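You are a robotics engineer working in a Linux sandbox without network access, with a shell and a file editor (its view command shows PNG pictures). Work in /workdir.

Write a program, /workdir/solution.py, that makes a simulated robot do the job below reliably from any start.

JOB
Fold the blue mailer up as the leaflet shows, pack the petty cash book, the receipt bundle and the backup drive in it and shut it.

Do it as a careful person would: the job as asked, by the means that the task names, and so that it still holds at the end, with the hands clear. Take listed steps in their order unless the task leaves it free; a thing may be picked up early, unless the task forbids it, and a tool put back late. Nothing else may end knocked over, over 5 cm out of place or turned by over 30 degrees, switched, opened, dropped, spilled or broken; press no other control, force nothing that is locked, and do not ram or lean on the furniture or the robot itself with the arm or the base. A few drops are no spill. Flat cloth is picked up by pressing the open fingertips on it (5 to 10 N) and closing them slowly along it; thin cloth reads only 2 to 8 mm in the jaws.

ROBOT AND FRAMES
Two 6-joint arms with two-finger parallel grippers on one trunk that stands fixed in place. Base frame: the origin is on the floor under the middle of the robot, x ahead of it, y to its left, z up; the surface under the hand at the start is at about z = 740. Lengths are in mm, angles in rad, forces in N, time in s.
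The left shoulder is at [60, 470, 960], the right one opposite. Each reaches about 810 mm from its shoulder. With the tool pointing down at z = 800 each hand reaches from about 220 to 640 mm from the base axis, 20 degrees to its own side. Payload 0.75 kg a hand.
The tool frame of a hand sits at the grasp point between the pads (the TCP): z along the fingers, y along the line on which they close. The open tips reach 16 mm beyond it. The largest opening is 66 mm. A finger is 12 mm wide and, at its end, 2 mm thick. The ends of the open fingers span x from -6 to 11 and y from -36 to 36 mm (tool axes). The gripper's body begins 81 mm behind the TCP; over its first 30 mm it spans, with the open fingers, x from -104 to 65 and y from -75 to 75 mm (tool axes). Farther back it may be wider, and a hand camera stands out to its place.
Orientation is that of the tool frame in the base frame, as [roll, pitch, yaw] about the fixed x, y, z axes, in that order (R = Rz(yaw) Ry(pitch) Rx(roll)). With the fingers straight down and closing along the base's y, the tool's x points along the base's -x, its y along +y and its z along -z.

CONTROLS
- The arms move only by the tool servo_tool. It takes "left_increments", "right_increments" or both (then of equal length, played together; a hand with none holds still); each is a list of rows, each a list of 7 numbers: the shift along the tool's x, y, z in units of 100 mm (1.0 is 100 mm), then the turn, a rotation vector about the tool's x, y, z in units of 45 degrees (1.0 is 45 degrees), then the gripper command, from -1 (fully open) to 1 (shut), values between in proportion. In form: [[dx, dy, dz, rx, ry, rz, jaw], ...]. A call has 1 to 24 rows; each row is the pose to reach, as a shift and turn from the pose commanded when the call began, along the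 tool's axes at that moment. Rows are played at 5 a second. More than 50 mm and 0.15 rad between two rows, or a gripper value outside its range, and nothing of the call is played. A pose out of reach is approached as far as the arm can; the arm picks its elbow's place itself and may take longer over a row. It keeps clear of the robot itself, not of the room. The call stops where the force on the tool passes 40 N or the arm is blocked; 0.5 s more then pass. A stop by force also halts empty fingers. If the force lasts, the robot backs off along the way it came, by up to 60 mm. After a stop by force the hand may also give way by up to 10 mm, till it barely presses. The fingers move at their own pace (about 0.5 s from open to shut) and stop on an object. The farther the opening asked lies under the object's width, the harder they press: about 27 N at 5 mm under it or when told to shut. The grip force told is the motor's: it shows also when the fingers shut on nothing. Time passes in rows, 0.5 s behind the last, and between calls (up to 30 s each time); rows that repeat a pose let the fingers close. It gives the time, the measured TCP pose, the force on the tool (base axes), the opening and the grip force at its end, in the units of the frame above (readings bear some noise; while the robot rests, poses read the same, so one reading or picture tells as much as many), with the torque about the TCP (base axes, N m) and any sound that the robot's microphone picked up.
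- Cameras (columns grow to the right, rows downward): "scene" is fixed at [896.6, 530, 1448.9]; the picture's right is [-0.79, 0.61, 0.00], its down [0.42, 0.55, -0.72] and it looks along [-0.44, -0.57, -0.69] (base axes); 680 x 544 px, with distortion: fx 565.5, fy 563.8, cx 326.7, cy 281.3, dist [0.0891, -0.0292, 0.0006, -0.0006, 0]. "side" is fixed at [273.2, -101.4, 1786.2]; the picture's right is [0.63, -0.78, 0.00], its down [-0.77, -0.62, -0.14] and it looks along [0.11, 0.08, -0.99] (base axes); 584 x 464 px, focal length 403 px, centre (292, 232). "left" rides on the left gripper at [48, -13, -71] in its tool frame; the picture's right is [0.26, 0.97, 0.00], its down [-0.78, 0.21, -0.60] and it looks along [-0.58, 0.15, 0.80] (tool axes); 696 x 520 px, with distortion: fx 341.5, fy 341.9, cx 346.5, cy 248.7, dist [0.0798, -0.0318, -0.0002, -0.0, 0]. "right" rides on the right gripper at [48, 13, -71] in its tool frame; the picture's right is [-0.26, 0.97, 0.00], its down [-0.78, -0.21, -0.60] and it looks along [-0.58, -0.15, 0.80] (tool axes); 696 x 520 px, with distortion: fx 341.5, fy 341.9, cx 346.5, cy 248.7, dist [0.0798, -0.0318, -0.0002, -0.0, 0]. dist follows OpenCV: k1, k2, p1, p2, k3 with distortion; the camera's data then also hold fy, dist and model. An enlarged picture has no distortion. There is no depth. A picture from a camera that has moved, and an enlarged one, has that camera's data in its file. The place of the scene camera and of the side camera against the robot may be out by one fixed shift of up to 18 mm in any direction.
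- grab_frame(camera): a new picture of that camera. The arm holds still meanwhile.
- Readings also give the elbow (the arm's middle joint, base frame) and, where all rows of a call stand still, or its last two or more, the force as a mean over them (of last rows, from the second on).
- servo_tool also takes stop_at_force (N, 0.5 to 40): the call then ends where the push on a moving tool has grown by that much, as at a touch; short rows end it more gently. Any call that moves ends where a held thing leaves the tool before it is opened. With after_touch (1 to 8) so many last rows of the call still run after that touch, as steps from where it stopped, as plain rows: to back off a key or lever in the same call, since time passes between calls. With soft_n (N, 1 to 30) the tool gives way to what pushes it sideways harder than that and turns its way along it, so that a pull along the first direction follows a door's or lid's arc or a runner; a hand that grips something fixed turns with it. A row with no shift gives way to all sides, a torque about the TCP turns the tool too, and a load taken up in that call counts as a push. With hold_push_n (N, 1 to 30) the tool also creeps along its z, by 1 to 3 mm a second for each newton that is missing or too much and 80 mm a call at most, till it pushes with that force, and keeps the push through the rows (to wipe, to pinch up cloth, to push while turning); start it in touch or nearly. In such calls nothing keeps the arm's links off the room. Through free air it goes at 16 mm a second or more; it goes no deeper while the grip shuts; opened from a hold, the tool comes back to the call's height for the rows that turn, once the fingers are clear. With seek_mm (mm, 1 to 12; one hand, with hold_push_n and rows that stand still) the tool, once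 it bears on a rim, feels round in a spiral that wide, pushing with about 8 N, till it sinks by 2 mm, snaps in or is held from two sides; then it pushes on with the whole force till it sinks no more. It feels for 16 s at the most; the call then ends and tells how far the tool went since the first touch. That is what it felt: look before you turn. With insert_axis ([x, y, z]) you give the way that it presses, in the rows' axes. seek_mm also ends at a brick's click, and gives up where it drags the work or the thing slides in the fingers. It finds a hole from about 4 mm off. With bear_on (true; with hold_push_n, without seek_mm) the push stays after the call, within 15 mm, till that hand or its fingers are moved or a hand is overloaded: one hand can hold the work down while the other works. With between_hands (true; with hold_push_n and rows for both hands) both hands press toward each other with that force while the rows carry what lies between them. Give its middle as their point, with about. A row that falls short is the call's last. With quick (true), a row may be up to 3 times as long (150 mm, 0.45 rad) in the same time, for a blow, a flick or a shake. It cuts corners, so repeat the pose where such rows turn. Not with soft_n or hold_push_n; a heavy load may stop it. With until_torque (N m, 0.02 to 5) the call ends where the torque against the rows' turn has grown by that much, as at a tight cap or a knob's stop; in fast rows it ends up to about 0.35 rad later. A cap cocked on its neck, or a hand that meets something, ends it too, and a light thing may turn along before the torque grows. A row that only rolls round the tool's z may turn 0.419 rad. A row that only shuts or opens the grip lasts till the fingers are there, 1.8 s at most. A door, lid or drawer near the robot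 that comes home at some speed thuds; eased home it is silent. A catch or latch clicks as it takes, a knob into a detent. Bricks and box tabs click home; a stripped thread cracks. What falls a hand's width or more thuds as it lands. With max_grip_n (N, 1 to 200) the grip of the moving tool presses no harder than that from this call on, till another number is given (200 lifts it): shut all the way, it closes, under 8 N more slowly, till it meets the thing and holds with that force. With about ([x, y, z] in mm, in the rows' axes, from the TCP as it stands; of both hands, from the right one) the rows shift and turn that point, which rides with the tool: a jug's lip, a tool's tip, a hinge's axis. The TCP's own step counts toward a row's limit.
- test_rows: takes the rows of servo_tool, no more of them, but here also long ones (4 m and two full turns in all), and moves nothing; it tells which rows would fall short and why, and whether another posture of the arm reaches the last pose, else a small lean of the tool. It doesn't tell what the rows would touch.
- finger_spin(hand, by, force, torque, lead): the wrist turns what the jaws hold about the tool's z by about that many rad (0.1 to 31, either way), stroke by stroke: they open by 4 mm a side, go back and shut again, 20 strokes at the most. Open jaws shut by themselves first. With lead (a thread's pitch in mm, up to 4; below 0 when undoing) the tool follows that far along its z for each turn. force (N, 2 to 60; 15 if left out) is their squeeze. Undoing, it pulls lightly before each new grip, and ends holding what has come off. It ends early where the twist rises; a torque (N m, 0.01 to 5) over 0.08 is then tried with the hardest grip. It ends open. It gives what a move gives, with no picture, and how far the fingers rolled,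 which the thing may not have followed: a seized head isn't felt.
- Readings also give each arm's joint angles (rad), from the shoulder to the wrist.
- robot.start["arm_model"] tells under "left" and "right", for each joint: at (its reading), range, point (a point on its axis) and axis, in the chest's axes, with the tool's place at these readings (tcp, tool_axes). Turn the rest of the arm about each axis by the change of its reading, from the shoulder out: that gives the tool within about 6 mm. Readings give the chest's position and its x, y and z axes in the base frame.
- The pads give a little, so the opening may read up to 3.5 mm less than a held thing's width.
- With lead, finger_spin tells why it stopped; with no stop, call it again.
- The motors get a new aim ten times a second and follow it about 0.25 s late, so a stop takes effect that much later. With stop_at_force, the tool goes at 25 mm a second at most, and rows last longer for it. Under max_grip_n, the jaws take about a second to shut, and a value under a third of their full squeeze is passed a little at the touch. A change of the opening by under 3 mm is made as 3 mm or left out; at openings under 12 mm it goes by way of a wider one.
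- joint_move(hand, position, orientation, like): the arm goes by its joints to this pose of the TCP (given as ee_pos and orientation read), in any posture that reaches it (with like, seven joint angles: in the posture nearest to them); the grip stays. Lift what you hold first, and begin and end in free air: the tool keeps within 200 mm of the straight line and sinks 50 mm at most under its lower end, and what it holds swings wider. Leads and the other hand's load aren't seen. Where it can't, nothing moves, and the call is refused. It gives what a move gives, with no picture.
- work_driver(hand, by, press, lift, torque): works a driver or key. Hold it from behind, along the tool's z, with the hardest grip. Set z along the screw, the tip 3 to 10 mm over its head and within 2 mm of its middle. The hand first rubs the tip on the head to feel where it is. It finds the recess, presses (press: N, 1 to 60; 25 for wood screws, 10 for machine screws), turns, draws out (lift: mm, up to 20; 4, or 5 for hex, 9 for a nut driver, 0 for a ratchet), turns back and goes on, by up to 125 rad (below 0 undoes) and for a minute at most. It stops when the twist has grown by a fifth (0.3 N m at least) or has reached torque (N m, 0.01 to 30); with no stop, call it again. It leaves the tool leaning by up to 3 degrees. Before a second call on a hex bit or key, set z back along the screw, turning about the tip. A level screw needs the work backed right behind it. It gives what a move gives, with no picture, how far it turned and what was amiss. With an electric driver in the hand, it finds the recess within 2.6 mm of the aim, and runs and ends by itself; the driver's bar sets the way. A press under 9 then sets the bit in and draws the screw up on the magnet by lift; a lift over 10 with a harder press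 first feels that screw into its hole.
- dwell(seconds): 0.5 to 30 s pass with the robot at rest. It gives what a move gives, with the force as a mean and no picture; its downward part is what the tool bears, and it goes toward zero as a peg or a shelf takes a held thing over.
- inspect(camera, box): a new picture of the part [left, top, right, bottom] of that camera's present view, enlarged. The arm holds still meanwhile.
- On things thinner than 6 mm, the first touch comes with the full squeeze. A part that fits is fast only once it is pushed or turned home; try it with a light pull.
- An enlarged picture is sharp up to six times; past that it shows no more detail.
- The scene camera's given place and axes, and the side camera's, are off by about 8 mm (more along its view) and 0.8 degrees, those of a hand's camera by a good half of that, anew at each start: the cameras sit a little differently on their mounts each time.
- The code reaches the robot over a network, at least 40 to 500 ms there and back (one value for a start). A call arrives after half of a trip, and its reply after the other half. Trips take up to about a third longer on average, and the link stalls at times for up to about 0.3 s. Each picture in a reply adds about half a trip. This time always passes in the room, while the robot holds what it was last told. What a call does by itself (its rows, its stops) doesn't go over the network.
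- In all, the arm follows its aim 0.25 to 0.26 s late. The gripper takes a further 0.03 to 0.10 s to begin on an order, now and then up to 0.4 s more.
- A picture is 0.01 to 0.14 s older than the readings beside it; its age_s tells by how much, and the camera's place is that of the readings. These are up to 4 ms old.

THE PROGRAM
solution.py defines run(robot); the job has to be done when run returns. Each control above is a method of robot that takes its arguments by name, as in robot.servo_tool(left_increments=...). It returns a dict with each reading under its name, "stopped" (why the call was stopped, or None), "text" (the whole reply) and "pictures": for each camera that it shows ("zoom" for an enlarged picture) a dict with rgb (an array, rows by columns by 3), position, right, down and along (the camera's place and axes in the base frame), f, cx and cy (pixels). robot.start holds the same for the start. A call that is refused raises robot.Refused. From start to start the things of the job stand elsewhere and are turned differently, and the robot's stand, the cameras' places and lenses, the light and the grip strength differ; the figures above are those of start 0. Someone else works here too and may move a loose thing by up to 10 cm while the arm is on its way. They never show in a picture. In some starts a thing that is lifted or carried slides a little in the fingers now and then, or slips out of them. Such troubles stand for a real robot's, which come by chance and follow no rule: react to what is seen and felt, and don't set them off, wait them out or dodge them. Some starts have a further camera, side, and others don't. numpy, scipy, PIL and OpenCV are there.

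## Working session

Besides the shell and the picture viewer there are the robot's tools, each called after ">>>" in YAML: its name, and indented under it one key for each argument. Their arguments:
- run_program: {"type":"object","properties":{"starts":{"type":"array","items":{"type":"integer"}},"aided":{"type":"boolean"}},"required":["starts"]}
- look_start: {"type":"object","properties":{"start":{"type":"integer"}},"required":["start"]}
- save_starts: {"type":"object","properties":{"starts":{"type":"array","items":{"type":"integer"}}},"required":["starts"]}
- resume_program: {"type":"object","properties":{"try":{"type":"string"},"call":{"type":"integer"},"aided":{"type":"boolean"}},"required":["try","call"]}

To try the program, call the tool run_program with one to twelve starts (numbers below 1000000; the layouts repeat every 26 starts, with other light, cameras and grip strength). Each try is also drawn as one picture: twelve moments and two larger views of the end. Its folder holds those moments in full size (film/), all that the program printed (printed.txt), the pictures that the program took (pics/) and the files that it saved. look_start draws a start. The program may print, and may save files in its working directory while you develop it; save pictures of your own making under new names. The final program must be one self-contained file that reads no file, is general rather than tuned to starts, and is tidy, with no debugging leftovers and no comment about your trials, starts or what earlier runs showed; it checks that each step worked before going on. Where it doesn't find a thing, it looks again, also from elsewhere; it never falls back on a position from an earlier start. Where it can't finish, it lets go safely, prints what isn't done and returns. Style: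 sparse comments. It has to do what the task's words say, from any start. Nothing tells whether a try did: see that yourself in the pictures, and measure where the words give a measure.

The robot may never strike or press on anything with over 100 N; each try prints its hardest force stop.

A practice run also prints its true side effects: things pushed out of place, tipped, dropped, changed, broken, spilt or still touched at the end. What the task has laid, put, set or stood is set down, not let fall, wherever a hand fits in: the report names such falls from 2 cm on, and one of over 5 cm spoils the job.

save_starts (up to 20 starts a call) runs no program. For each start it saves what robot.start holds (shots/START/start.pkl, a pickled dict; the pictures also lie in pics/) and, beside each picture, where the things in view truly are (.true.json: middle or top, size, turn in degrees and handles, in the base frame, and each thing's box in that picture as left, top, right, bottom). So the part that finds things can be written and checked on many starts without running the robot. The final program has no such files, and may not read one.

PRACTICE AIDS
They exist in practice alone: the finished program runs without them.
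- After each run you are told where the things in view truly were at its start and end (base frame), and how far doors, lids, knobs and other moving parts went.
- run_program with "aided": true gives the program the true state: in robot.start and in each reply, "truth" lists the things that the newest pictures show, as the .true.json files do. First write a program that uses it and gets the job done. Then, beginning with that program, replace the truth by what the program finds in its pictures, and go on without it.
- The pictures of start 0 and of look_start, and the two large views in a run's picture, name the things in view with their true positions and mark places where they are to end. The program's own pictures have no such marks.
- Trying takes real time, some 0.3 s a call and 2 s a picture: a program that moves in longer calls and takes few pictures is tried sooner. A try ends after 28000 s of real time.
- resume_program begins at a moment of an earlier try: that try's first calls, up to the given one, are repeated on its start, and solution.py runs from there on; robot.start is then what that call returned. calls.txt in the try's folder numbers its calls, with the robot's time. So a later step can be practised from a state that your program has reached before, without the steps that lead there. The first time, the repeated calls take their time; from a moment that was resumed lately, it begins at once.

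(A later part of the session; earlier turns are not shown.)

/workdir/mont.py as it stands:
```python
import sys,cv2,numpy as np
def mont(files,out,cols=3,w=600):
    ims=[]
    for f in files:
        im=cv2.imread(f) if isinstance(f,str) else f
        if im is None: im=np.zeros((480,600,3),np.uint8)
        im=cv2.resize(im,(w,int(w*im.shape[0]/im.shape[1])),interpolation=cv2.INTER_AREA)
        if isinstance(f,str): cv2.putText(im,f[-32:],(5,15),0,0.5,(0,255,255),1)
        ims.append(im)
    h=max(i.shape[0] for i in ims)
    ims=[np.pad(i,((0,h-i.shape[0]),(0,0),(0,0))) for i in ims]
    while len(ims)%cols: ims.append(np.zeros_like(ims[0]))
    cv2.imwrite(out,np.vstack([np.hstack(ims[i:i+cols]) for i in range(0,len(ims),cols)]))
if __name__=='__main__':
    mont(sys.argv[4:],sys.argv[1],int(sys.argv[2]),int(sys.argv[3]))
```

```bash
cd /workdir; cat src/a_core.py src/b_box.py src/c_view.py
```

```text
"""Folds a roll-end mailer with two arms, packs three things into it and shuts it."""
import cv2
import numpy as np
from scipy.optimize import least_squares
from scipy.spatial.transform import Rotation

HANDS = ('left', 'right')
SIDE = {'left': 1, 'right': -1}
HAND = {1: 'left', -1: 'right'}
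X, Y, Z = np.eye(3)


class Failed(Exception):
    pass


def vec(*a):
    return np.array(a, float)


def unit(v):
    return np.asarray(v, float) / np.linalg.norm(v)


def cosd(a):
    return np.cos(np.radians(a))


def sind(a):
    return np.sin(np.radians(a))


def wrap(a, period=360.0):
    return (a + period / 2) % period - period / 2


def rot(w):
    return cv2.Rodrigues(np.asarray(w, float))[0]


def turn(axis, degrees):
    return rot(np.asarray(axis, float) * np.radians(degrees))


def rotvec(R):
    return Rotation.from_matrix(R).as_rotvec()


def frame(R=None, p=(0, 0, 0)):
    T = np.eye(4)
    if R is not None:
        T[:3, :3] = R
    T[:3, 3] = p
    return T


def inv(T):
    return frame(T[:3, :3].T, -T[:3, :3].T @ T[:3, 3])


def apply(T, P):
    return np.asarray(P, float) @ T[:3, :3].T + T[:3, 3]


def nudge(x):
    """Small rigid motion from a shift in mm and a rotation vector in degrees."""
    return frame(rot(np.radians(x[3:6])), x[:3])


def blend(A, B, t):
    return frame(A[:3, :3] @ rot(t * rotvec(A[:3, :3].T @ B[:3, :3])), A[:3, 3] + t * (B[:3, 3] - A[:3, 3]))


# ---------------------------------------------------------------- arm kinematics

UPPER, FORE, WRIST = np.hypot(59.55, 300), 300.0, 199.8
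BEND = np.arctan2(59.55, 300)
FLANGE = np.array([[0, 0, 1.0], [0, 1, 0], [-1, 0, 0]])
Q_LOW = vec(-3.054, -1.815, 0.035, -3.054, -1.832, -3.054)
Q_HIGH = vec(3.054, 1.221, 3.106, 3.054, 2.199, 3.054)


def joint_signs(s):
    return vec(-s, 1, 1, -s, 1, -s)


def links(s, q):
    """Frames of the six joints and of the tool, for joint angles in right-handed signs."""
    T = frame(rot(Z * q[0]), (60, 470 * s, 960))
    out = [T]
    for axis, angle, shift in ((Y, q[1], (0, 0, 0)), (Y, q[2] - np.pi / 2, (59.55, 0, 300)), (X, q[3], (200, 0, 0)),
                               (Y, q[4], (100, 0, 0)), (X, q[5], (0, 0, 0))):
        T = T @ frame(rot(axis * angle), shift)
        out.append(T)
    return out + [T @ frame(FLANGE, (WRIST, 0, 0))]


def solve_arm(s, T, near=None):
    """Joint angles for a tool pose (nearest to `near`), or None where the arm is too short."""
    w = T[:3, 3] - WRIST * T[:3, 2] - vec(60, 470 * s, 960)
    r, d = np.hypot(w[0], w[1]), np.linalg.norm(w)
    if d > UPPER + FORE - 1 or d < 80:
        return None
    shoulder = np.pi / 2 - np.arctan2(w[2], r) - np.arccos((UPPER ** 2 + d * d - FORE ** 2) / (2 * UPPER * d)) - BEND
    elbow = np.pi - np.arccos((UPPER ** 2 + FORE ** 2 - d * d) / (2 * UPPER * FORE)) + BEND
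    waist = np.arctan2(w[1], w[0])
    M = (rot(Z * waist) @ rot(Y * (shoulder + elbow - np.pi / 2))).T @ T[:3, :3] @ FLANGE.T
    options = []
    for k in (1, -1):
        options.append(vec(waist, shoulder, elbow, np.arctan2(k * M[1, 0], -k * M[2, 0]),
                           k * np.arccos(np.clip(M[0, 0], -1, 1)), np.arctan2(k * M[0, 1], k * M[0, 2])))
    if near is None:
        return options[0]
    for q in options:
        q[3::2] = near[3::2] + wrap(q[3::2] - near[3::2], 2 * np.pi)
    return min(options, key=lambda q: np.abs(q - near).sum())


def in_range(q, margin=0.03):
    return q is not None and bool(np.all(q > Q_LOW + margin) and np.all(q < Q_HIGH - margin))


def attitude(heading, tilt, spin):
    """Tool axes: turned by `spin` about the vertical, then the fingers swung by `tilt` from down toward `heading`."""
    return turn(vec(sind(heading), -cosd(heading), 0), tilt) @ turn(Z, spin) @ np.diag([-1.0, 1, -1])


def jacobian(s, q, point=None):
    """How the tool moves (mm at `point`, rad) with each joint."""
    F = links(s, q)
    point = F[-1][:3, 3] if point is None else point
    axes = [T[:3, k] for T, k in zip(F, (2, 1, 1, 0, 1, 0))]
    return np.array([np.r_[np.cross(a, point - T[:3, 3]), a] for a, T in zip(axes, F)]).T


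# ---------------------------------------------------------------- the mailer

TABLE, CARD = 740.0, 2.8
HALF_U, HALF_V, HEIGHT, LID = 66.5, 108.3, 68.8, 130.2


def arc(centre, radius, a0, a1, n=5):
    return [(centre[0] + radius * cosd(a), centre[1] + radius * sind(a)) for a in np.linspace(a0, a1, n)]


def mirrored(half):
    return half + [(u, -v) for u, v in half[::-1] if v]


def build_panels():
    """name: (parent, point on the crease, crease axis, outline) on the flat blank; u runs to the lid, v to the left."""
    panels = {
        'floor': (None, None, None, mirrored([(66.5, 108.3), (-66.5, 108.3)])),
        'front': ('floor', (-66.5, 0), Y, mirrored([(-66.5, 105.3), (-135.2, 105.3)] + arc((-135.2, 0), 10.5, 90, 0))),
        'back': ('floor', (66.5, 0), -Y, mirrored([(135.3, 105.3), (66.5, 105.3)])),
        'lid': ('back', (135.3, 0), -Y, mirrored([(265.5, 97.3), (135.3, 97.3)])),
        'tuck': ('lid', (265.5, 0), -Y, mirrored(arc((307.5, 73), 19.5, 0, 90) + [(265.5, 92.5)])),
    }
    ear = [(133.5, 105.3), (130.8, 143), (118, 167.5), (73, 167.5), (70, 164.5), (70, 105.3)]
    wing = [(258.5, 97.3), (236, 157.5), (192.5, 157.5), (177.3, 148.5), (163.7, 138.8), (150.5, 126.5), (141.3, 112.5),
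            (138, 97.3)]
    for s, k in ((1, 'L'), (-1, 'R')):
        for name, parent, crease, outline in (
                ('earB', 'back', 105, ear), ('earF', 'front', 105, [(-u, v) for u, v in ear]), ('wing', 'lid', 97, wing),
                ('outer', 'floor', 108.3, [(67.7, 108.3), (67.7, 177.5), (-67.7, 177.5), (-67.7, 108.3)]),
                ('top', 'outer' + k, 177.3, [(63.6, 177.5), (63.6, 184.2), (-63.6, 184.2), (-63.6, 177.5)]),
                ('inner', 'top' + k, 184.2, [(63.6, 184.2), (60.7, 251.5), (-60.7, 251.5), (-63.6, 184.2)])):
            panels[name + k] = (parent, (0, s * crease), s * X, [(u, s * v) for u, v in outline])
    for name, (parent, point, axis, outline) in panels.items():
        outline = np.array(outline, float)
        if cv2.contourArea(outline.astype(np.float32), True) < 0:
            outline = outline[::-1]
        panels[name] = (parent, None if point is None else vec(*point, 0), axis, outline)
    return panels


PANELS = build_panels()
CREASES = [name for name in PANELS if name != 'floor']


def panel_frames(pose, angles):
    """Where each panel's flat coordinates lie in the base frame; z = 0 is the middle of the card."""
    out = {'floor': pose}
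    for name in CREASES:
        parent, point, axis, _ = PANELS[name]
        R = turn(axis, angles.get(name, 0.0))
        out[name] = out[parent] @ frame(R, point - R @ point)
    return out


def on_table(x, y, yaw):
    return frame(turn(Z, yaw), (x, y, TABLE + CARD / 2))


def inside(outline, P):
    a, b = outline, np.roll(outline, -1, 0)
    u, v = P[:, :1], P[:, 1:2]
    spans = (a[:, 1] > v) != (b[:, 1] > v)
    cross = a[:, 0] + (v - a[:, 1]) * (b[:, 0] - a[:, 0]) / np.where(b[:, 1] == a[:, 1], 1, b[:, 1] - a[:, 1])
    return (spans & (u < cross)).sum(1) % 2 == 1


def rim_samples(outline, step):
    """Points along an outline, with their outward normals."""
    points, normals = [], []
    for a, b in zip(outline, np.roll(outline, -1, 0)):
        length = np.linalg.norm(b - a)
        n = max(1, int(round(length / step)))
        points += [a + (b - a) * (i + 0.5) / n for i in range(n)]
        normals += [vec(b[1] - a[1], a[0] - b[0]) / length] * n
    return np.pad(points, ((0, 0), (0, 1))), np.pad(normals, ((0, 0), (0, 1)))


def on_blank(P):
    return np.any([inside(p[3], P) for p in PANELS.values()], 0)


def blank_rim():
    points, normals = map(np.vstack, zip(*[rim_samples(p[3], 5) for p in PANELS.values()]))
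    free = ~on_blank(points + 2 * normals) & ~on_blank(points + 5 * normals)
    return points[free], normals[free]


RIM, RIM_NORMALS = blank_rim()


# ---------------------------------------------------------------- pictures

class View:
    """A picture with its lens; `pose` is the camera's frame (right, down, along) in the base frame."""

    def __init__(self, picture):
        self.rgb = np.asarray(picture['rgb']).astype(np.float32)
        axes = np.array([picture['right'], picture['down'], picture['along']], float).T
        self.pose = frame(Rotation.from_matrix(axes).as_matrix(), picture['position'])
        self.focal = vec(picture['f'], picture.get('fy') or picture['f'])
        self.centre = vec(picture['cx'], picture['cy']) - 0.5
        self.dist = np.zeros(5) if picture.get('dist') is None else np.array(picture['dist'], float)
        self.size = vec(*self.rgb.shape[1::-1])
        self.blue = self.rgb[..., 2] - self.rgb[..., 0]
        self.hidden = np.zeros(self.rgb.shape[:2], np.float32)

    def project(self, P, pose=None):
        q = apply(inv(self.pose if pose is None else pose), P)
        depth = np.maximum(q[..., 2], 1e-3)
        x, y = np.clip(q[..., 0] / depth, -4, 4), np.clip(q[..., 1] / depth, -4, 4)
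        k1, k2, p1, p2, k3 = self.dist
        r2 = np.minimum(x * x + y * y, 2.0)
        d = 1 + r2 * (k1 + r2 * (k2 + r2 * k3))
        return np.stack([x * d + 2 * p1 * x * y + p2 * (r2 + 2 * x * x),
                         y * d + p1 * (r2 + 2 * y * y) + 2 * p2 * x * y], -1) * self.focal + self.centre

    def rays(self, pixels):
        K = np.array([[self.focal[0], 0, self.centre[0]], [0, self.focal[1], self.centre[1]], [0, 0, 1]])
        xy = cv2.undistortPoints(np.asarray(pixels, float).reshape(-1, 1, 2), K, self.dist)[:, 0]
        return np.c_[xy, np.ones(len(xy))] @ self.pose[:3, :3].T

    def on_plane(self, pixels, z):
        d = self.rays(pixels)
        return self.pose[:3, 3] + d * ((z - self.pose[2, 3]) / d[:, 2:])

    def shows(self, pixels, margin=2):
        return np.all((pixels > margin) & (pixels < self.size - 1 - margin), -1)


def sample(image, pixels):
    m = np.asarray(pixels, np.float32)
    m = m[:, None] if m.ndim == 2 else m
    out = cv2.remap(image, m[..., 0], m[..., 1], cv2.INTER_LINEAR, borderMode=cv2.BORDER_REPLICATE)
    return out[:, 0] if np.ndim(pixels) == 2 else out


def screen_normals(view, P, along, out):
    """Pixels of edge points, and the unit normals of the edges in the picture on the side of `out`."""
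    px = view.project(P)
    t = view.project(P + along) - px
    n = np.c_[t[:, 1], -t[:, 0]] / (np.linalg.norm(t, axis=1, keepdims=True) + 1e-9)
    return px, n * np.sign(np.sum(n * (view.project(P + out) - px), 1, keepdims=True) + 1e-12)


def peaks(score, steps):
    """Place of each row's largest value, between the samples."""
    i = np.clip(score.argmax(1), 1, score.shape[1] - 2)
    rows = np.arange(len(score))
    a, b, c = score[rows, i - 1], score[rows, i], score[rows, i + 1]
    return steps[i] + np.clip(0.5 * (a - c) / np.minimum(a - 2 * b + c, -1e-6), -1, 1) * (steps[1] - steps[0]), i


def rim_edges(view, pose, reach):
    """Finds the flat blank's rim near where `pose` puts it: rim indices, pixels found, their normals."""
    P = apply(pose, RIM + Z * CARD / 2)
    out = RIM_NORMALS @ pose[:3, :3].T
    px, n = screen_normals(view, P, np.cross(Z, out), out)
    steps = np.arange(-reach, reach + 0.1, 0.5)
    line = px[:, None] + n[:, None] * steps[None, :, None]
    drop = sample(view.blue, line - n[:, None]) - sample(view.blue, line + n[:, None])
    offset, i = peaks(drop * (1 - 0.4 * np.abs(steps) / reach), steps)
    found = px + n * offset[:, None]
    near, far = sample(view.rgb, found - 3 * n), sample(view.rgb, found + 5 * n)
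    good = (view.shows(found, 6) & (drop[np.arange(len(i)), i] > 14) & (np.abs(offset) < reach - 0.6)
            & (near[:, 2] > 1.35 * near[:, 0] + 10) & (near[:, 2] > 70) & (far[:, 0] > 0.5 * near[:, 2])
            & (far[:, 2] < 1.25 * far[:, 0]) & (sample(view.hidden, found) < 0.1))
    return np.flatnonzero(good), found[good], n[good]
```

```bash
cd /workdir; cat src/d_err.py src/e_rig.py src/g_cal.py
```

```text
# ---------------------------------------------------------------- the arms' shape and errors

MOUNT = {1: frame(rot(np.radians([-31.17, -23.97, 72.43])), (48.21, -12.69, -70.83)),
         -1: frame(rot(np.radians([-25.70, -33.37, 100.79])), (48.21, 12.69, -70.83))}
TIP = vec(3.3, 0, 16.3)


def block(xs, ys, zs):
    return np.array([(x, y, z) for x in xs for y in ys for z in zs], float)


FINGER = np.vstack([block((-2, 8.5), (0, 2), (16.3,)), block((-18.5, 16), (2.5, 20), (-20,)),
                    block((-28, 27), (3.5, 22), (-44,)), block((-22, 22), (3.5, 22), (-75,))])
BODY = [block((-22, 28), (-75, 75), (-97, -76)), block((-104, -55), (-23, 23), (-135, -88)),
        block((-55, -20), (-15, 15), (-130, -98)), block((42, 65), (-23, 23), (-92, -70)),
        block((-30, 30), (-30, 30), (-140, -97))]
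LIMBS = [(1, block((-25, 75), (-30, 30), (0, 325))), (2, block((-25, 205), (-28, 28), (-25, 25))),
         (3, block((0, 120), (-35, 35), (-25, 25))), (4, block((-20, 70), (-32, 32), (-22, 58)))]


def arm_hulls(s, q, width):
    """Convex pieces that cover an arm: the two fingers, the gripper's body, the links."""
    F = links(s, q)
    fingers = [(FINGER + Y * width / 2) * vec(1, k, 1) for k in (1, -1)]
    return [apply(F[-1], P) for P in fingers + BODY] + [apply(F[i], P) for i, P in LIMBS]


def hide(view, hulls, margin):
    mask = np.zeros(view.hidden.shape, np.uint8)
    for P in hulls:
        P = np.linspace(P[:, None], P[None], 7).reshape(-1, 3)
        P = P[apply(inv(view.pose), P)[:, 2] > 8]
        if len(P) > 2:
            cv2.fillConvexPoly(mask, cv2.convexHull(view.project(P).astype(np.int32)), 1)
    view.hidden = cv2.dilate(mask, np.ones((2 * margin + 1,) * 2, np.uint8)).astype(np.float32)


def camera_pose(s, q, error):
    """True pose of a hand's camera; `error` holds six joint offsets (degrees) and the mount's nudge."""
    return links(s, q + np.radians(error[:6]))[-1] @ MOUNT[s] @ nudge(error[6:])


def colour_masks(rgb):
    red, blue = rgb[..., 0], rgb[..., 2]
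    return (blue > 1.3 * red + 6) & (blue > 65) & (rgb[..., 1] > red), (blue < 1.2 * red) & (red > 80)


def search_blank(views):
    """Rough x, y and yaw of the flat blank, by laying its shape over what the pictures show of the table."""
    cell = 4.0
    xs, ys = np.arange(-150, 950, cell), np.arange(-700, 700, cell)
    grid = np.stack([*np.meshgrid(xs, ys, indexing='ij'), np.full((len(xs), len(ys)), TABLE + CARD)], -1)
    votes = np.zeros(grid.shape[:2], np.float32)
    for view in views:
        px = view.project(grid)
        blue, bare = colour_masks(sample(view.rgb, px))
        votes += (blue * 1.0 - bare) * view.shows(px) * (sample(view.hidden, px) < 0.5) * (grid[..., 0] > 195)
    span = np.arange(-88, 89) * cell
    local = np.stack(np.meshgrid(span, span, indexing='ij'), -1).reshape(-1, 2)
    shape = on_blank(local).reshape(len(span), -1).astype(np.float32)
    best = (-np.inf,)
    for yaw in range(-90, 91, 2):
        turned = cv2.warpAffine(shape, cv2.getRotationMatrix2D((88, 88), yaw, 1), shape.shape)
        score = cv2.matchTemplate(votes, turned, cv2.TM_CCORR)
        i, j = np.unravel_index(score.argmax(), score.shape)
        best = max(best, (score[i, j] / shape.sum(), xs[i + 88], ys[j + 88], yaw))
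    return vec(*best[1:]) if best[0] > 0.3 else None


def sight_blank(view, pose, rough):
    """The camera's pose in the blank's frame with the square root of its information, or None."""
    if rough:
        blue, bare = (cv2.GaussianBlur(m * (1 - view.hidden), (0, 0), 3) for m in colour_masks(view.rgb))
        within, beyond = apply(pose, RIM - 6 * RIM_NORMALS), apply(pose, RIM + 6 * RIM_NORMALS)

        def match(T):
            a, b = view.project(within, T), view.project(beyond, T)
            return np.sum(sample(blue, a) * sample(bare, b) * view.shows(a) * view.shows(b))
        swings = np.arange(-rough, rough + 0.1)
        view.pose = max((view.pose @ nudge(vec(0, 0, 0, a, b, c)) for a in swings for b in swings for c in swings[::2]),
                        key=match)
    for reach in (14, 10, 6, 3, 3):
        index, found, normals = rim_edges(view, pose, reach)
        if len(index) < 50:
            return None
        P, start = apply(pose, RIM[index] + Z * CARD / 2), view.pose
        fit = least_squares(lambda x: np.r_[np.sum((view.project(P, start @ nudge(x)) - found) * normals, 1), 0.02 * x],
                            np.zeros(6), loss='cauchy', f_scale=max(0.5, reach / 5))
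        view.pose = start @ nudge(fit.x)
    if np.percentile(np.abs(fit.fun[:-6]), 75) > 0.7:
        return None
    spread = np.linalg.inv(fit.jac.T @ fit.jac) * 0.8 ** 2 + np.diag(vec(0.6, 0.6, 0.6, 0.12, 0.12, 0.12) ** 2)
    return inv(pose) @ view.pose, np.linalg.cholesky(np.linalg.inv(spread)).T


def adjust(sightings, place):
    """Fits the blank's place and both arms' errors to the hand cameras' sightings of the blank."""
    usual = np.tile(vec(1, 1, 1, 2.5, 2.5, 2.5, 5, 5, 5, 0.5, 0.5, 0.5), 2)

    def misfits(x):
        out = []
        for s, q, seen, weight in sightings:
            D = inv(on_table(*x[:3]) @ seen) @ camera_pose(s, q, x[3:15] if s == 1 else x[15:])
            out.append(weight @ np.r_[D[:3, 3], np.degrees(rotvec(D[:3, :3]))])
        return np.r_[np.ravel(out), x[3:] / usual, (x[:3] - place) / 30]
    x = least_squares(misfits, np.r_[place, np.zeros(24)], loss='soft_l1', f_scale=2.0).x
    return x[:3], {'left': x[3:15], 'right': x[15:]}, np.linalg.norm(misfits(x)[:-27].reshape(-1, 6), axis=1)


# ---------------------------------------------------------------- moving

OPEN, SHUT = -1.0, 1.0
STIFFNESS = vec(170, 330, 230, 65, 100, 10) * 1000


def slack(s, q):
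    """How far each joint sags under its command, and how far friction holds it back (rad)."""
    reach = np.linalg.norm(apply(links(s, q)[-1], (0, 0, -130))[:2] - (60, 470 * s)) / 100 - 4
    return (np.radians([0, 1.2 + 0.32 * reach, 0.27, 0, 0.05, 0]),
            np.radians([0.15, 1.05 + 0.12 * reach, 0.4, 0.15, 0.22, 0.16]))


def jaw_for(width):
    return float(np.clip(1 - width / 33, -1, 1))


class Rig:
    """The two arms. Poses are true tool poses; joint offsets and friction are made up for on the way to the motors."""

    def __init__(self, robot):
        self.robot = robot
        self.now = robot.start
        self.error = {h: np.zeros(12) for h in HANDS}
        self.fixed = {c: View(p).pose for c, p in robot.start['pictures'].items() if c in ('scene', 'side')}
        self.jaw = {h: OPEN for h in HANDS}
        self.aim, self.goal, self.lean, self.bias, self.load = {}, {}, {}, {}, {}
        for h in HANDS:
            self.sync(h)

    def sync(self, h):
        self.aim[h], self.goal[h] = self.reading(h), self.pose(h)
        self.lean[h], self.bias[h], self.load[h] = np.zeros(6), np.zeros(6), np.zeros(3)

    def command(self, h, q):
        sag, friction = slack(SIDE[h], q)
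        q = q + self.lean[h] * friction - sag + self.bias[h] + self.load[h] @ jacobian(SIDE[h], q)[:3] / STIFFNESS
        return links(SIDE[h], q - np.radians(self.error[h][:6]))[-1]

    def jump(self, h, T):
        """Goes by the joints; afterwards the commanded pose is known exactly."""
        q = solve_arm(SIDE[h], T, self.joints(h))
        aim = self.command(h, q)
        self.now = self.robot.joint_move(hand=h, position=aim[:3, 3].tolist(),
                                         orientation=Rotation.from_matrix(aim[:3, :3]).as_euler('xyz').tolist(),
                                         like=np.insert(q * joint_signs(SIDE[h]), 2, 0).tolist())
        self.aim[h], self.goal[h] = aim, T

    def reading(self, h):
        return frame(Rotation.from_euler('xyz', self.now[h + '_orientation']).as_matrix(), self.now[h + '_ee_pos'])

    def motors(self, h, T=None):
        q = np.delete(self.now[h + '_joint angles'], 2) * joint_signs(SIDE[h])
        exact = solve_arm(SIDE[h], self.reading(h) if T is None else T, q)
        return exact if exact is not None and np.abs(exact - q).max() < 0.02 else q

    def joints(self, h):
        return self.motors(h) + np.radians(self.error[h][:6])

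    def pose(self, h):
        return links(SIDE[h], self.joints(h))[-1]

    def force(self, h):
        return np.array(self.now[h + '_force'], float)

    def width(self, h):
        return self.now[h + '_gripper_width']

    def send(self, paths, **options):
        """Plays motor poses, {hand: [(pose, jaw), ...]}; gives the reason if the robot stopped early."""
        n = max(map(len, paths.values()))
        for i in range(0, n, 24):
            rows = {}
            for h, path in paths.items():
                steps = [(inv(self.aim[h]) @ T, jaw) for T, jaw in path[i:i + 24]]
                rows[h + '_increments'] = [[*(D[:3, 3] / 100).tolist(), *(rotvec(D[:3, :3]) / (np.pi / 4)).tolist(), jaw]
                                           for D, jaw in steps]
                self.aim[h], self.jaw[h] = path[i:i + 24][-1]
            self.now = self.robot.servo_tool(**rows, **options)
            short = [h for h in paths if h + ' hand out of reach' in self.now['text']]
            for h in HANDS if self.now['stopped'] else short:
                self.sync(h)
            if self.now['stopped'] or short:
                print('STOP', self.now['text'].split('\n')[-1][:150])
                return self.now['stopped'] or self.now['text'].split('out of reach')[1].split('\n')[0]
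        return None

    def plan(self, paths, step):
        """Joint angles and jaw values, row by row, along straight pieces through the given poses."""
        state = {h: (self.goal[h], self.jaw[h], self.joints(h)) for h in paths}
        rows = {h: [] for h in paths}
        for i in range(max(map(len, paths.values()))):
            ends, count = {}, 1
            for h, path in paths.items():
                point = path[min(i, len(path) - 1)]
                ends[h] = point if isinstance(point, tuple) else (point, state[h][1])
                D = inv(state[h][0]) @ ends[h][0]
                count = max(count, np.linalg.norm(apply(D, TIP) - TIP) / step,
                            np.linalg.norm(rotvec(D[:3, :3])) / min(0.1, step / 120))
            count = int(np.ceil(count))
            for h, (T, jaw) in ends.items():
                A, before, q = state[h]
                for t in np.arange(1, count + 1) / count:
                    q = solve_arm(SIDE[h], blend(A, T, t), q)
                    if q is None or not in_range(q - np.radians(self.error[h][:6]), 0.015):
                        raise Failed(f'the {h} arm cannot reach {np.round(blend(A, T, t)[:3, 3])} {q}')
                    rows[h].append((q, float(before + t * (jaw - before))))
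                state[h] = (T, jaw, q)
        return rows

    def drive(self, rows, **options):
        """Plays planned rows, with each motor led by its friction in the way it is to turn."""
        paths = {}
        for h, path in rows.items():
            at, paths[h] = solve_arm(SIDE[h], self.goal[h], self.joints(h)), []
            for q, jaw in path:
                self.lean[h] = np.clip(self.lean[h] + (q - at) / 0.002, -1, 1)
                self.bias[h] = self.bias[h] * np.exp(-np.abs(q - at).max() / 0.3)
                paths[h].append((self.command(h, q), jaw))
                at = q
            self.goal[h] = links(SIDE[h], at)[-1]
        return self.send(self.spread(paths), **options)

    def spread(self, paths):
        """Puts rows in between wherever a step is longer than the robot takes."""
        out, before = {h: [] for h in paths}, dict(self.aim)
        for row in zip(*paths.values()):
            steps = [inv(before[h]) @ T for h, (T, _) in zip(paths, row)]
            n = 1 + int(max(max(np.linalg.norm(D[:3, 3]) / 49, np.linalg.norm(rotvec(D[:3, :3])) / 0.145) for D in steps))
            for h, (T, jaw) in zip(paths, row):
                out[h] += [(blend(before[h], T, (i + 1) / n), jaw) for i in range(n)]
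                before[h] = T
        return out

    def move(self, paths, step=30.0, **options):
        """Straight pieces through poses, {hand: [pose or (pose, jaw), ...]}; the hands keep in step."""
        return self.drive(self.plan(paths, step), **options)

    def go(self, h, *path, **options):
        return self.move({h: list(path)}, **options)

    def miss(self, h):
        return apply(self.pose(h), TIP) - apply(self.goal[h], TIP)

    def settle(self, *hands, within=1.0, tries=4):
        """Creeps up on the goal joint by joint: a joint that fell short is asked for that much more."""
        for _ in range(tries):
            paths = {}
            for h in hands:
                if np.linalg.norm(self.miss(h)) > within:
                    s, q = SIDE[h], self.joints(h)
                    goal = solve_arm(s, self.goal[h], q)
                    lag = goal - q
                    far = np.abs(lag) * np.linalg.norm(jacobian(s, q)[:3], axis=0) > 0.4 * within
                    self.bias[h] = np.clip(self.bias[h] + far * lag * np.where(lag * self.lean[h] > 0, 1, 0.5), -0.012, 0.012)
                    self.lean[h] = np.where(far, np.sign(lag), self.lean[h])
                    paths[h] = [(self.command(h, goal), self.jaw[h])]
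            if not paths or self.send(self.spread(paths)):
                break

    def press(self, loads, rows=3):
        """Changes, over some rows, the force that each hand is to bear on its work where it stands."""
        paths = {}
        for h, load in loads.items():
            q, paths[h] = solve_arm(SIDE[h], self.goal[h], self.joints(h)), []
            for self.load[h] in np.linspace(self.load[h], load, rows + 1)[1:]:
                paths[h].append((self.command(h, q), self.jaw[h]))
        return self.send(self.spread(paths))

    def relax(self, h, lift=0.3):
        """Takes the load off a hand that presses down, too little for the joints' friction to let it rise."""
        q = self.joints(h)
        rise = np.linalg.lstsq(jacobian(SIDE[h], q), vec(0, 0, 1, 0, 0, 0), rcond=1e-6)[0]
        self.goal[h], self.bias[h], self.load[h] = self.pose(h), np.zeros(6), np.zeros(3)
        self.lean[h] = lift * np.clip(rise / 0.001, -1, 1)
        self.send(self.spread({h: [(self.command(h, q), self.jaw[h])]}))

    def view(self, camera, picture):
        view = View(picture)
        if camera in HANDS:
            view.motors = self.motors(camera, view.pose @ inv(MOUNT[SIDE[camera]]))
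            view.pose = camera_pose(SIDE[camera], view.motors, self.error[camera])
        else:
            view.pose = self.fixed[camera]
        hulls = []
        for h in HANDS:
            hulls += arm_hulls(SIDE[h], self.joints(h), self.width(h))[:2 if h == camera else None]
        hide(view, hulls, 6 if camera in HANDS else 2)
        return view

    def look(self, camera):
        return self.view(camera, self.robot.grab_frame(camera=camera)['pictures'][camera])


# ---------------------------------------------------------------- getting to know the arms

def hand_pose(s, point, heading, tilt, spin):
    """Tool pose with the fingertips' middle at `point`; given for the left hand, mirrored for the right (s = -1)."""
    R = attitude(s * heading, tilt, s * spin)
    return frame(R, vec(1, s, 1) * point - R @ TIP)


def rest_pose(s):
    return hand_pose(s, (340, 390, 980), -90, 10, -60)


# fingertip place (y from the blank's middle), heading, tilt, spin
SURVEY = [((330, 230, 960), -90, 10, -50), ((300, 130, 930), -90, 0, -10), ((290, 40, 860), -70, 25, 10),
          ((330, -30, 850), -90, 35, 55), ((400, 40, 900), -90, 30, -60), ((470, 60, 900), -80, 20, -150),
          ((480, 190, 880), -130, 15, -170), ((400, 260, 840), -90, 15, -110), ((300, 270, 830), -90, 35, -70),
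          ((310, 200, 850), 0, 15, -20)]


def calibrate(rig):
    """Looks at the flat blank from many postures to learn the arms' and cameras' errors; gives the blank's place."""
    views = [rig.view(c, p) for c, p in rig.robot.start['pictures'].items()]
    rig.move({h: [rest_pose(SIDE[h])] for h in HANDS})
    place = search_blank(views + [rig.look(c) for c in rig.fixed])
    if place is None:
        raise Failed('the blank was not found')
    sightings = []
    for h in HANDS:
        s = SIDE[h]
        for i, (point, *angles) in enumerate(SURVEY):
            try:
                rig.go(h, hand_pose(s, point + Y * s * np.clip(place[1], -60, 60), *angles))
            except Failed as e:
                print(e)
                continue
            view = rig.look(h)
            seen = sight_blank(view, on_table(*place), 8 if i < 3 else 2)
            if seen:
                sightings.append((s, view.motors, *seen))
                place, rig.error, misfit = adjust(sightings, place)
            print(h, i, bool(seen), rig.miss(h), misfit[-1].round(1))
        rig.go(h, rest_pose(s))
    for c in rig.fixed:
        view = rig.look(c)
        if sight_blank(view, on_table(*place), 3):
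            rig.fixed[c] = view.pose
    return place
```

```bash
cd /workdir; cat devtail.py x_common.py e14.py chk.py
```

```text
import pickle
class Spy:
    def __init__(s,robot):
        s.r=robot; s.start=robot.start; s.Refused=robot.Refused; s.log=[]; s.truth={}; s.tag=''
        s.note('start',{},robot.start)
    def note(s,name,k,r):
        for t in r.get('truth') or []: s.truth[t['name'].replace('blue mailer ','')]=t
        d={a:b for a,b in r.items() if a!='pictures'}
        P={c:{a:(b if a!='rgb' else cv2.imencode('.png',np.ascontiguousarray(b))[1]) for a,b in p.items()} for c,p in r.get('pictures',{}).items()}
        s.log.append((name,k,d,P,s.tag))
    def __getattr__(s,name):
        def f(**k):
            r=getattr(s.r,name)(**k); s.note(name,k,r); return r
        return f
    def mark(s,name,rig,**extra):
        """checkpoint for resume_program"""
        d={k:v for k,v in rig.__dict__.items() if k not in('robot','now')}
        n=len(s.log)-1+s.base
        pickle.dump((n,d,extra,s.truth),open(f'ck_{name}.pkl','wb')); print('MARK',name,'call',n)
    base=0
    NAMES={'front wall':'front','back wall':'back','lid':'lid','tuck flap':'tuck',**{f'{a} {b}':c+a[0].upper() for a in('left','right') for b,c in(('back ear','earB'),('front ear','earF'),('lid wing','wing'),('outer wall','outer'),('wall top','top'),('inner wall','inner'))}}
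    def angles(s):
        return {s.NAMES[t['name'][12:]]:t['now'] for t in s.log[-1][2].get('truth',[]) if 'now' in t}
    def tell(s,tag,rig=None,*hands):
        b=s.truth.get('blue mailer',{})
        o=f"{tag} box{b.get('centre')} {b.get('yaw',0)+90} t{b.get('tilt')} "+' '.join(f'{k}={v:.0f}' for k,v in sorted(s.angles().items()) if abs(v)>0.9)
        for h in hands: o+=f" |{h[0]} miss{rig.miss(h)} F{rig.force(h).round().astype(int)} w{rig.width(h):.0f}"
        print(o)
    def restore(s,path):
        n,d,extra,tr=pickle.load(open('/workdir/runs/'+path,'rb')); s.base=n; s.truth={**tr,**s.truth}
        rig=Rig.__new__(Rig); rig.__dict__.update(d); rig.robot=s; rig.now=s.start if 'left_ee_pos' in s.start else s.dwell(seconds=0.5)
        if 'lean' not in d: rig.lean={h:np.zeros(6) for h in HANDS}; rig.bias={h:np.zeros(6) for h in HANDS}
        if 'load' not in d: rig.load={h:np.zeros(3) for h in HANDS}
        return rig,extra
    def save(s): pickle.dump(s.log,open('log.pkl','wb'))
np.set_printoptions(suppress=True,linewidth=200,precision=1)
def run(robot):
    spy=Spy(robot)
    try: experiment(spy)
    except Exception:
        import traceback; print(traceback.format_exc()[-900:])
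    finally: spy.save()
class W:
    def __init__(s,place): s.T=frame(turn(Z,place[2]),(place[0],place[1],TABLE))
    def at(w,s,p,heading,tilt,spin,finger=0):
        T=w.T@hand_pose(s,np.array(p,float),heading,tilt,spin)
        return T@frame(None,(0,-s*finger,0))
def zoom(robot,rig,cam,p,half):
    v=View(robot.first[cam]) if hasattr(robot,'__dict__') and 'first' in robot.__dict__ else None
    T=rig.fixed[cam]; pc=pickle.load(open(f'/workdir/shots/{START}/start.pkl','rb'))['pictures'][cam]; v=View(pc); v.pose=T
    c=v.project(np.array(p,float)); r=half*v.focal[0]/apply(inv(v.pose),p)[2]
    robot.inspect(camera=cam,box=[int(max(0,c[0]-r*1.25)),int(max(0,c[1]-r)),int(min(v.size[0],c[0]+r*1.25)),int(min(v.size[1],c[1]+r))])
def rep(rig,h,tag):
    q=rig.motors(h); qc=solve_arm(SIDE[h],rig.aim[h],q); J=jacobian(SIDE[h],q)
    tau=J.T@np.r_[rig.force(h)/1000,rig.now[h+'_moment']]
    print(tag,'tip',apply(rig.pose(h),TIP),'dq',np.degrees(q-qc)[:5].round(2).tolist(),'tau',tau[:5].round(1).tolist(),'F',rig.force(h).round().astype(int))
def txt(rig): print('   ',[l for l in rig.now['text'].split('\n') if not l.startswith(('left_','right_','chest','left joints','right joints','time'))])
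def tipof(rig,h,f=0): return apply(rig.pose(h),TIP+Y*f*(rig.width(h)/2+1))
def down_axis(rig,h): return (rig.aim[h][:3,:3].T@-Z).tolist()
GAUGE=vec(-3.8,-3.5,-0.2)
def wtrue(robot):
    b=robot.truth['blue mailer']; return W(vec(b['centre'][0],b['centre'][1],b['yaw']+90)+GAUGE)
def local(rig,h,w,f=0): return apply(inv(w.T),apply(rig.pose(h),TIP+Y*SIDE[h]*f*rig.width(h)/2))*vec(1,SIDE[h],1)
def hold(robot,rig,h,w,p,att,depth=8):
    s=SIDE[h]; H=lambda z: w.at(s,(*p,z),*att)
    rig.go(h,(H(90),SHUT),H(14)); rig.settle(h,within=2,tries=2); rig.go(h,H(3-depth),step=3)
def edge_lift(robot,rig,h,w,hinge,n,L,end,att,f,shrink=3,grip=3,out=6):
    s=SIDE[h]; hinge=vec(*hinge,0); n=vec(*n,0)
    P=lambda r,z: w.at(s,hinge+n*r+Z*z,*att,33*f)
    rig.go(h,(P(L+out,50),OPEN),P(L+out,10)); rig.settle(h,tries=3)
    rig.go(h,P(L+out,-2),step=2); z0=local(rig,h,w,f)[2]; robot.tell(f'down {local(rig,h,w,f)}',rig,h)
    rig.go(h,P(L+out,z0-1),step=2)
    rig.go(h,(P(L+out,z0-1),SHUT),max_grip_n=grip); robot.tell(f'shut {local(rig,h,w,f)}',rig,h)
    rs=lambda a: L-shrink*a/end
    rig.go(h,P(L+out-1,z0+4),*[P(rs(a)*cosd(a)+out-1,z0+3+rs(a)*sind(a)) for a in np.linspace(0,end,7)[1:]],step=3)
    robot.tell(f'lifted {local(rig,h,w,f)}',rig,h)
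    rig.go(h,(rig.goal[h],OPEN),max_grip_n=200); rig.go(h,rig.goal[h]); robot.tell('free',rig,h)
def hold(robot,rig,h,w,p,att,F=14,high=90):
    s=SIDE[h]; H=lambda z: w.at(s,(*p,z),*att)
    rig.go(h,(H(high),SHUT),H(14)); rig.go(h,H(1),step=3); rig.press({h:-F*Z})
def unhold(rig,h,up=40):
    rig.relax(h); rig.go(h,frame(None,Z*10)@rig.goal[h],frame(None,Z*up)@rig.goal[h],step=10)
def edge_lift(robot,rig,h,w,hinge,n,L,end,att,f,shrink=3,grip=3,out=6):
    s=SIDE[h]; hinge=vec(*hinge,0); n=vec(*n,0)
    P=lambda r,z: w.at(s,hinge+n*r+Z*z,*att,33*f)
    rig.go(h,(P(L+out,50),OPEN),P(L+out,10)); rig.settle(h,tries=3)
    rig.go(h,P(L+out,-2),step=2); z0=local(rig,h,w,f)[2]; robot.tell(f'down {local(rig,h,w,f)}',rig,h)
    rig.relax(h,0.1)
    rig.send({h:[(rig.aim[h],SHUT)]},max_grip_n=grip); robot.tell(f'shut {local(rig,h,w,f)}',rig,h)
    rs=lambda a: L-shrink*a/end
    rig.go(h,P(L+out-1,z0+4),*[P(rs(a)*cosd(a)+out-1,z0+3+rs(a)*sind(a)) for a in np.linspace(0,end,7)[1:]],step=3)
    robot.tell(f'lifted {local(rig,h,w,f)}',rig,h)
def pl(robot):
    b=robot.truth['blue mailer']; return vec(b['centre'][0],b['centre'][1],b['yaw']+90)+GAUGE
def drag(robot,rig,a,b,uv,F=8,att=(-75,14,-75)):
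    a,b=vec(*a),vec(*b)
    H=lambda p,z:{h:W(p).at(SIDE[h],(*uv,z),*att) for h in HANDS}
    rig.move({h:[(H(a,110)[h],SHUT),H(a,14)[h]] for h in HANDS})
    rig.move({h:[H(a,1)[h]] for h in HANDS},step=3); rig.press({h:-F*Z for h in HANDS}); robot.tell('pressed',rig,*HANDS)
    rig.move({h:[H(a+(b-a)*t,1)[h] for t in (.25,.5,.75,1)] for h in HANDS},step=6); robot.tell(f'dragged {b}',rig,*HANDS)
    for h in HANDS: rig.relax(h)
    rig.move({h:[frame(None,Z*10)@rig.goal[h],frame(None,Z*110)@rig.goal[h]] for h in HANDS},step=15); robot.tell('up',rig,*HANDS)
def K(s): return 'L' if s>0 else 'R'
def PF(w,ang): return panel_frames(w.T@frame(None,Z*(CARD/2+0.7)),ang)
def clampat(F,point,along,ydir):
    """tool with tips' middle at flat point, fingers along in-plane dir, tool y = ydir*normal"""
    z=unit(vec(*along,0)); y=Z*ydir; R=np.c_[np.cross(y,z),y,z]
    return F@frame(R,vec(*point,0)-R@TIP)
START=15
def experiment(robot):
    rig,x=robot.restore('027_start15/ck_wing.pkl')
    L,R='left','right'
    zoom(robot,rig,'side',(450,60,740),130); w=wtrue(robot)
    unhold(rig,R,50); hold(robot,rig,R,w,(-25,60),(-60,20,-90),F=18,high=50); w=wtrue(robot); robot.tell('hold',rig,R)
    G=lambda th,om=None: clampat(PF(w,{'back':th,'wingL':42-0.37*th if om is None else om})['wingL'],(185,97+36),(-sind(25),-cosd(25)),-1)
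    A=G(0)@frame(None,(0,-3,0))
    rig.go(L,frame(None,(15,50,60))@A,frame(None,(15,45,0))@A,step=20); rig.settle(L); robot.tell(f'{local(rig,L,w,1)}',rig,L)
    rig.go(L,A,step=6); robot.tell(f'{local(rig,L,w,1)}',rig,L)
    rig.go(L,(G(0),jaw_for(16)),step=4); rig.go(L,(G(0),SHUT),max_grip_n=200); robot.tell(f'clamp {rig.width(L)}',rig,L)
    rig.go(L,*[G(t) for t in np.linspace(0,95,16)[1:]],step=10)
    zoom(robot,rig,'scene',(400,60,800),160); rig.now=robot.dwell(seconds=6); robot.tell('top',rig,L,R)
    rig.go(L,*[G(t,7) for t in np.linspace(95,56,7)[1:]],step=10); robot.tell('back',rig,L)
    rig.go(L,(G(56,7),jaw_for(30))); rig.go(L,G(56,7)@frame(None,-70*Z)); robot.tell('free',rig,L)
    unhold(rig,R,110)
    robot.mark('raised',rig)
    drag(robot,rig,pl(robot),(403,0,0),(10,140),att=(-90,12,-75)); w=wtrue(robot)
    robot.mark('pose2',rig)
    hold(robot,rig,R,w,(-10,160),(-90,32,-90),F=18); w=wtrue(robot); robot.tell('hold',rig,R)
    B=lambda th,v=84,r=78: w.at(1,(66.5+r*cosd(th)+6*sind(th),v,r*sind(th)-6*cosd(th)+2),-110,65,-110)
    rig.go(L,frame(None,Z*80)@B(42,200),B(42,190),B(42,120)); rig.go(L,B(42),step=10); robot.tell('in',rig,L)
    for a,b in ((42,80),(80,115),(115,146)):
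        rig.go(L,*[B(t) for t in np.linspace(a,b,5)[1:]],step=6); robot.tell(f'{b}',rig,L,R)
    zoom(robot,rig,'scene',(400,60,800),160); rig.now=robot.dwell(seconds=8); robot.tell('top',rig,L,R)
    rig.go(L,*[B(t) for t in np.linspace(146,72,7)[1:]],B(72,200),step=12); robot.tell('free',rig,L)
    robot.mark('backdone',rig)
from dev import *
from scipy.spatial import ConvexHull
exec(open('x_common.py').read())
NAMES=['fA','fB','rail','d405','bridge','cam','neck','upper','fore','fore2','wrist']
def plate(o):
    g=np.stack(np.meshgrid(np.arange(o[:,0].min(),o[:,0].max(),5),np.arange(o[:,1].min(),o[:,1].max(),5)),-1).reshape(-1,2)
    g=g[inside(o,g)]; return np.vstack([np.c_[g,np.zeros(len(g))],rim_samples(o,2)[0]])
PL={n:plate(p[3]) for n,p in PANELS.items()}
def sd(H,P):
    e=ConvexHull(H).equations; return (P@e[:,:3].T+e[:,3]).max(1).min()
def dense(H): return np.linspace(H[:,None],H[None],6).reshape(-1,3)
BEAM=block((-100,180),(-700,700),(775,875))
def check(tag,box,ang,hands,lim=15):
    """hands: {s:(T,width)}"""
    F=panel_frames(box,ang); HH={}; out=[]
    for s,(T,wd) in hands.items():
        q=solve_arm(s,T)
        if q is None: out.append(f'{s} UNREACH'); continue
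        if not in_range(q): out.append(f'{s} RANGE')
        out.append(f'q{s}{np.degrees(q[3:]).round().astype(int)}')
        HH[s]=arm_hulls(s,q,wd)
        for nm,H in zip(NAMES,HH[s]):
            for n in PANELS:
                d=sd(H,apply(F[n],PL[n]))-1.4
                if d<lim and not(n=='floor' and nm[0]=='f'): out.append(f'{"LR"[s<0]}.{nm}-{n}:{d:.0f}')
            if nm not in('upper',):
                d=sd(BEAM,dense(H))
                if d<lim: out.append(f'{"LR"[s<0]}.{nm}-BEAM:{d:.0f}')
            if nm[0]!='f' and H[:,2].min()<TABLE+25: out.append(f'{"LR"[s<0]}.{nm}-TABLE:{H[:,2].min()-TABLE:.0f}')
    if len(HH)==2:
        d,a,b=min((max(sd(A,dense(B)),sd(B,dense(A))),na,nb) for na,A in zip(NAMES,HH[1]) for nb,B in zip(NAMES,HH[-1]))
        out.append(f'HH {a}-{b}:{d:.0f}')
    print(tag,' '.join(out))
def clear(s,T,wd,box,angs,skip=('floor',),q4=14,others=()):
    q=solve_arm(s,T)
    if q is None or not in_range(q,0.1) or abs(q[4])<np.radians(q4): return -99,'',q
    best=(99,'')
    P=[(n,apply(F[n],PL[n])) for F in [panel_frames(box,a) for a in angs] for n in PANELS if n not in skip]
    allP=np.vstack([p for n,p in P]); lab=sum([[n]*len(p) for n,p in P],[])
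    for nm,H in zip(NAMES,arm_hulls(s,q,wd)):
        if nm=='upper': continue
        e=ConvexHull(H).equations; d=(allP@e[:,:3].T+e[:,3]).max(1); i=d.argmin()
        best=min(best,(d[i]-1.4+(12 if nm in('fA','fB') else 0),nm+'-'+lab[i]),(sd(BEAM,dense(H)),nm+'-BEAM'))
        if nm[0]!='f': best=min(best,(H[:,2].min()-TABLE-10,nm+'-TABLE'))
        for O in others: best=min(best,(sd(O,dense(H)),nm+'-other'))
    return *best,q
def search(s,w,p,wd,box,angs,hs=range(-150,31,15),ts=(0,10,20,30,40,50),sps=range(-180,180,30),n=6,**k):
    R=[]
    for hd in hs:
        for t in ts:
            if t==0 and hd!=hs[0]: continue
            for sp in sps:
                d,nm,q=clear(s,w.at(s,p,hd,t,sp),wd,box,angs,**k)
                if d>-99: R.append((round(d,1),hd,t,sp,nm,np.degrees(q[3:]).round().astype(int).tolist()))
    R.sort(reverse=True)
    for r in R[:n]: print(r)
def scan(s,Ts,wd=0):
    q=None; Q=[]; low=(1e9,''); bx=1e9
    for T in Ts:
        q=solve_arm(s,T,q)
        if q is None: return 'UNREACH'
        Q.append(q)
        for nm,H in zip(NAMES,arm_hulls(s,q,wd)):
            if nm[0]!='f' or nm[:4]=='fore': low=min(low,(round(H[:,2].min()-TABLE),nm))
            if nm!='upper' and (H[:,2]<890).any(): bx=min(bx,H[H[:,2]<890,0].min())
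    Q=np.array(Q); m=np.degrees(np.minimum(Q-Q_LOW,Q_HIGH-Q).min(0)); Q=np.degrees(Q)
    return f'margin{m.min():.0f}(j{m.argmin()}) q3[{Q[:,3].min():.0f},{Q[:,3].max():.0f}] q4[{Q[:,4].min():.0f},{Q[:,4].max():.0f}] q5[{Q[:,5].min():.0f},{Q[:,5].max():.0f}] low{low} xmin{bx:.0f}'
```

```bash
cd /workdir; cat dev.py; cat e13.py; ls tmp | head -50; ls runs/032_start15 runs/032_start15/film
```

```text
import glob,json,pickle,os,sys
import numpy as np
for f in sorted(glob.glob('/workdir/src/[a-y]_*.py')): exec(compile(open(f).read(),f,'exec'))
np.set_printoptions(suppress=True,linewidth=200,precision=2)
from mont import mont
POSES={int(k):v for k,v in json.load(open('/workdir/poses.json')).items()}
def pic(f):
    c=json.load(open(f.replace('.png','.json'))); c['rgb']=cv2.imread(f)[...,::-1]; return c
def rundir(n): return glob.glob(f'/workdir/runs/{int(n):03d}_*')[0] if str(n).isdigit() else glob.glob(f'/workdir/runs/*{n}')[0]
def bgr(v): return np.ascontiguousarray(v.rgb[...,::-1].astype(np.uint8))
def drawbox(im,v,pose,ang,sc=1,col=(0,255,255)):
    F=panel_frames(pose,ang)
    for n,p in PANELS.items():
        o=p[3]; o=np.vstack([np.linspace(a,b,6) for a,b in zip(o,np.roll(o,-1,0))])
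        P=apply(F[n],np.c_[o,np.full(len(o),0)])
        if (apply(inv(v.pose),P)[:,2]<10).any(): continue
        px=(v.project(P)+0.5)*sc-0.5
        cv2.polylines(im,[(px*8).astype(np.int32)],True,col,1,cv2.LINE_AA,3)
    return im
def fitcam(v,pose,reaches=(30,20,12,6,3,3)):
    for r in reaches:
        i,f,n=rim_edges(v,pose,r)
        if len(i)<15: return None
        P=apply(pose,RIM[i]+Z*CARD/2); T0=v.pose
        s=least_squares(lambda x:np.r_[np.sum((v.project(P,T0@nudge(x))-f)*n,1),x[:3]*0.02,x[3:]*0.05],np.zeros(6),loss='cauchy',f_scale=max(0.5,r/5))
        v.pose=T0@nudge(s.x)
    return i,s.fun[:-6],s
def loadlog(n):
    L=pickle.load(open(rundir(n)+'/log.pkl','rb'))
    for l in L:
        for p in l[3].values(): p['rgb']=cv2.imdecode(p['rgb'],1)
    return L
def readq(r,h):
    q=np.delete(r[h+'_joint angles'],2)*joint_signs(SIDE[h])
    T=frame(Rotation.from_euler('xyz',r[h+'_orientation']).as_matrix(),r[h+'_ee_pos'])
    e=solve_arm(SIDE[h],T,q)
    return (e if e is not None and np.abs(e-q).max()<0.02 else q),T
START=15
def experiment(robot):
    rig,x=robot.restore('028_start15/ck_down.pkl')
    L,R='left','right'
    zoom(robot,rig,'side',(450,60,740),130); w=wtrue(robot)
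    P=lambda r,z: w.at(1,(208,97+r,z),-90,5,0,33)
    z0=local(rig,L,w,1)[2]
    rig.send({L:[(rig.aim[L],SHUT)]},max_grip_n=2)
    def st():
        a=robot.angles().get('wingL',0); p=local(rig,L,wtrue(robot),1); e=vec(97+60.5*cosd(a)+1.4*sind(a),2.4+60.5*sind(a)-1.4*cosd(a))
        print(f't{rig.now["time"]:.1f} a{a:.0f} tip{p} edge-tip{e-p[1:]} w{rig.width(L):.1f} g{rig.now["left_finger_force"]} miss{rig.miss(L)} F{rig.force(L)}')
    st()
    rig.go(L,P(66.5,z0-2),step=2); rig.press({L:-6*Z},rows=1); st()
    robot.inspect(camera='left',box=[400,200,696,420])
    zoom(robot,rig,'side',(450,60,740),130)
    rig.press({L:0*Z},rows=1)
    for a in (5,12,20,30,40,50,60):
        rig.go(L,P(60.5*cosd(a)+6,z0+60.5*sind(a)),step=3); st()
a.png
m.png
runs/032_start15:
calls.txt
ck_pose2.pkl
ck_raised.pkl
film
film.png
log.pkl
pics
printed.txt
solution.py

runs/032_start15/film:
00_144s.png
01_152s.png
02_152s.png
03_162s.png
04_172s.png
05_172s.png
06_182s.png
07_182s.png
08_193s.png
09_205s.png
10_205s.png
11_215s.png
```

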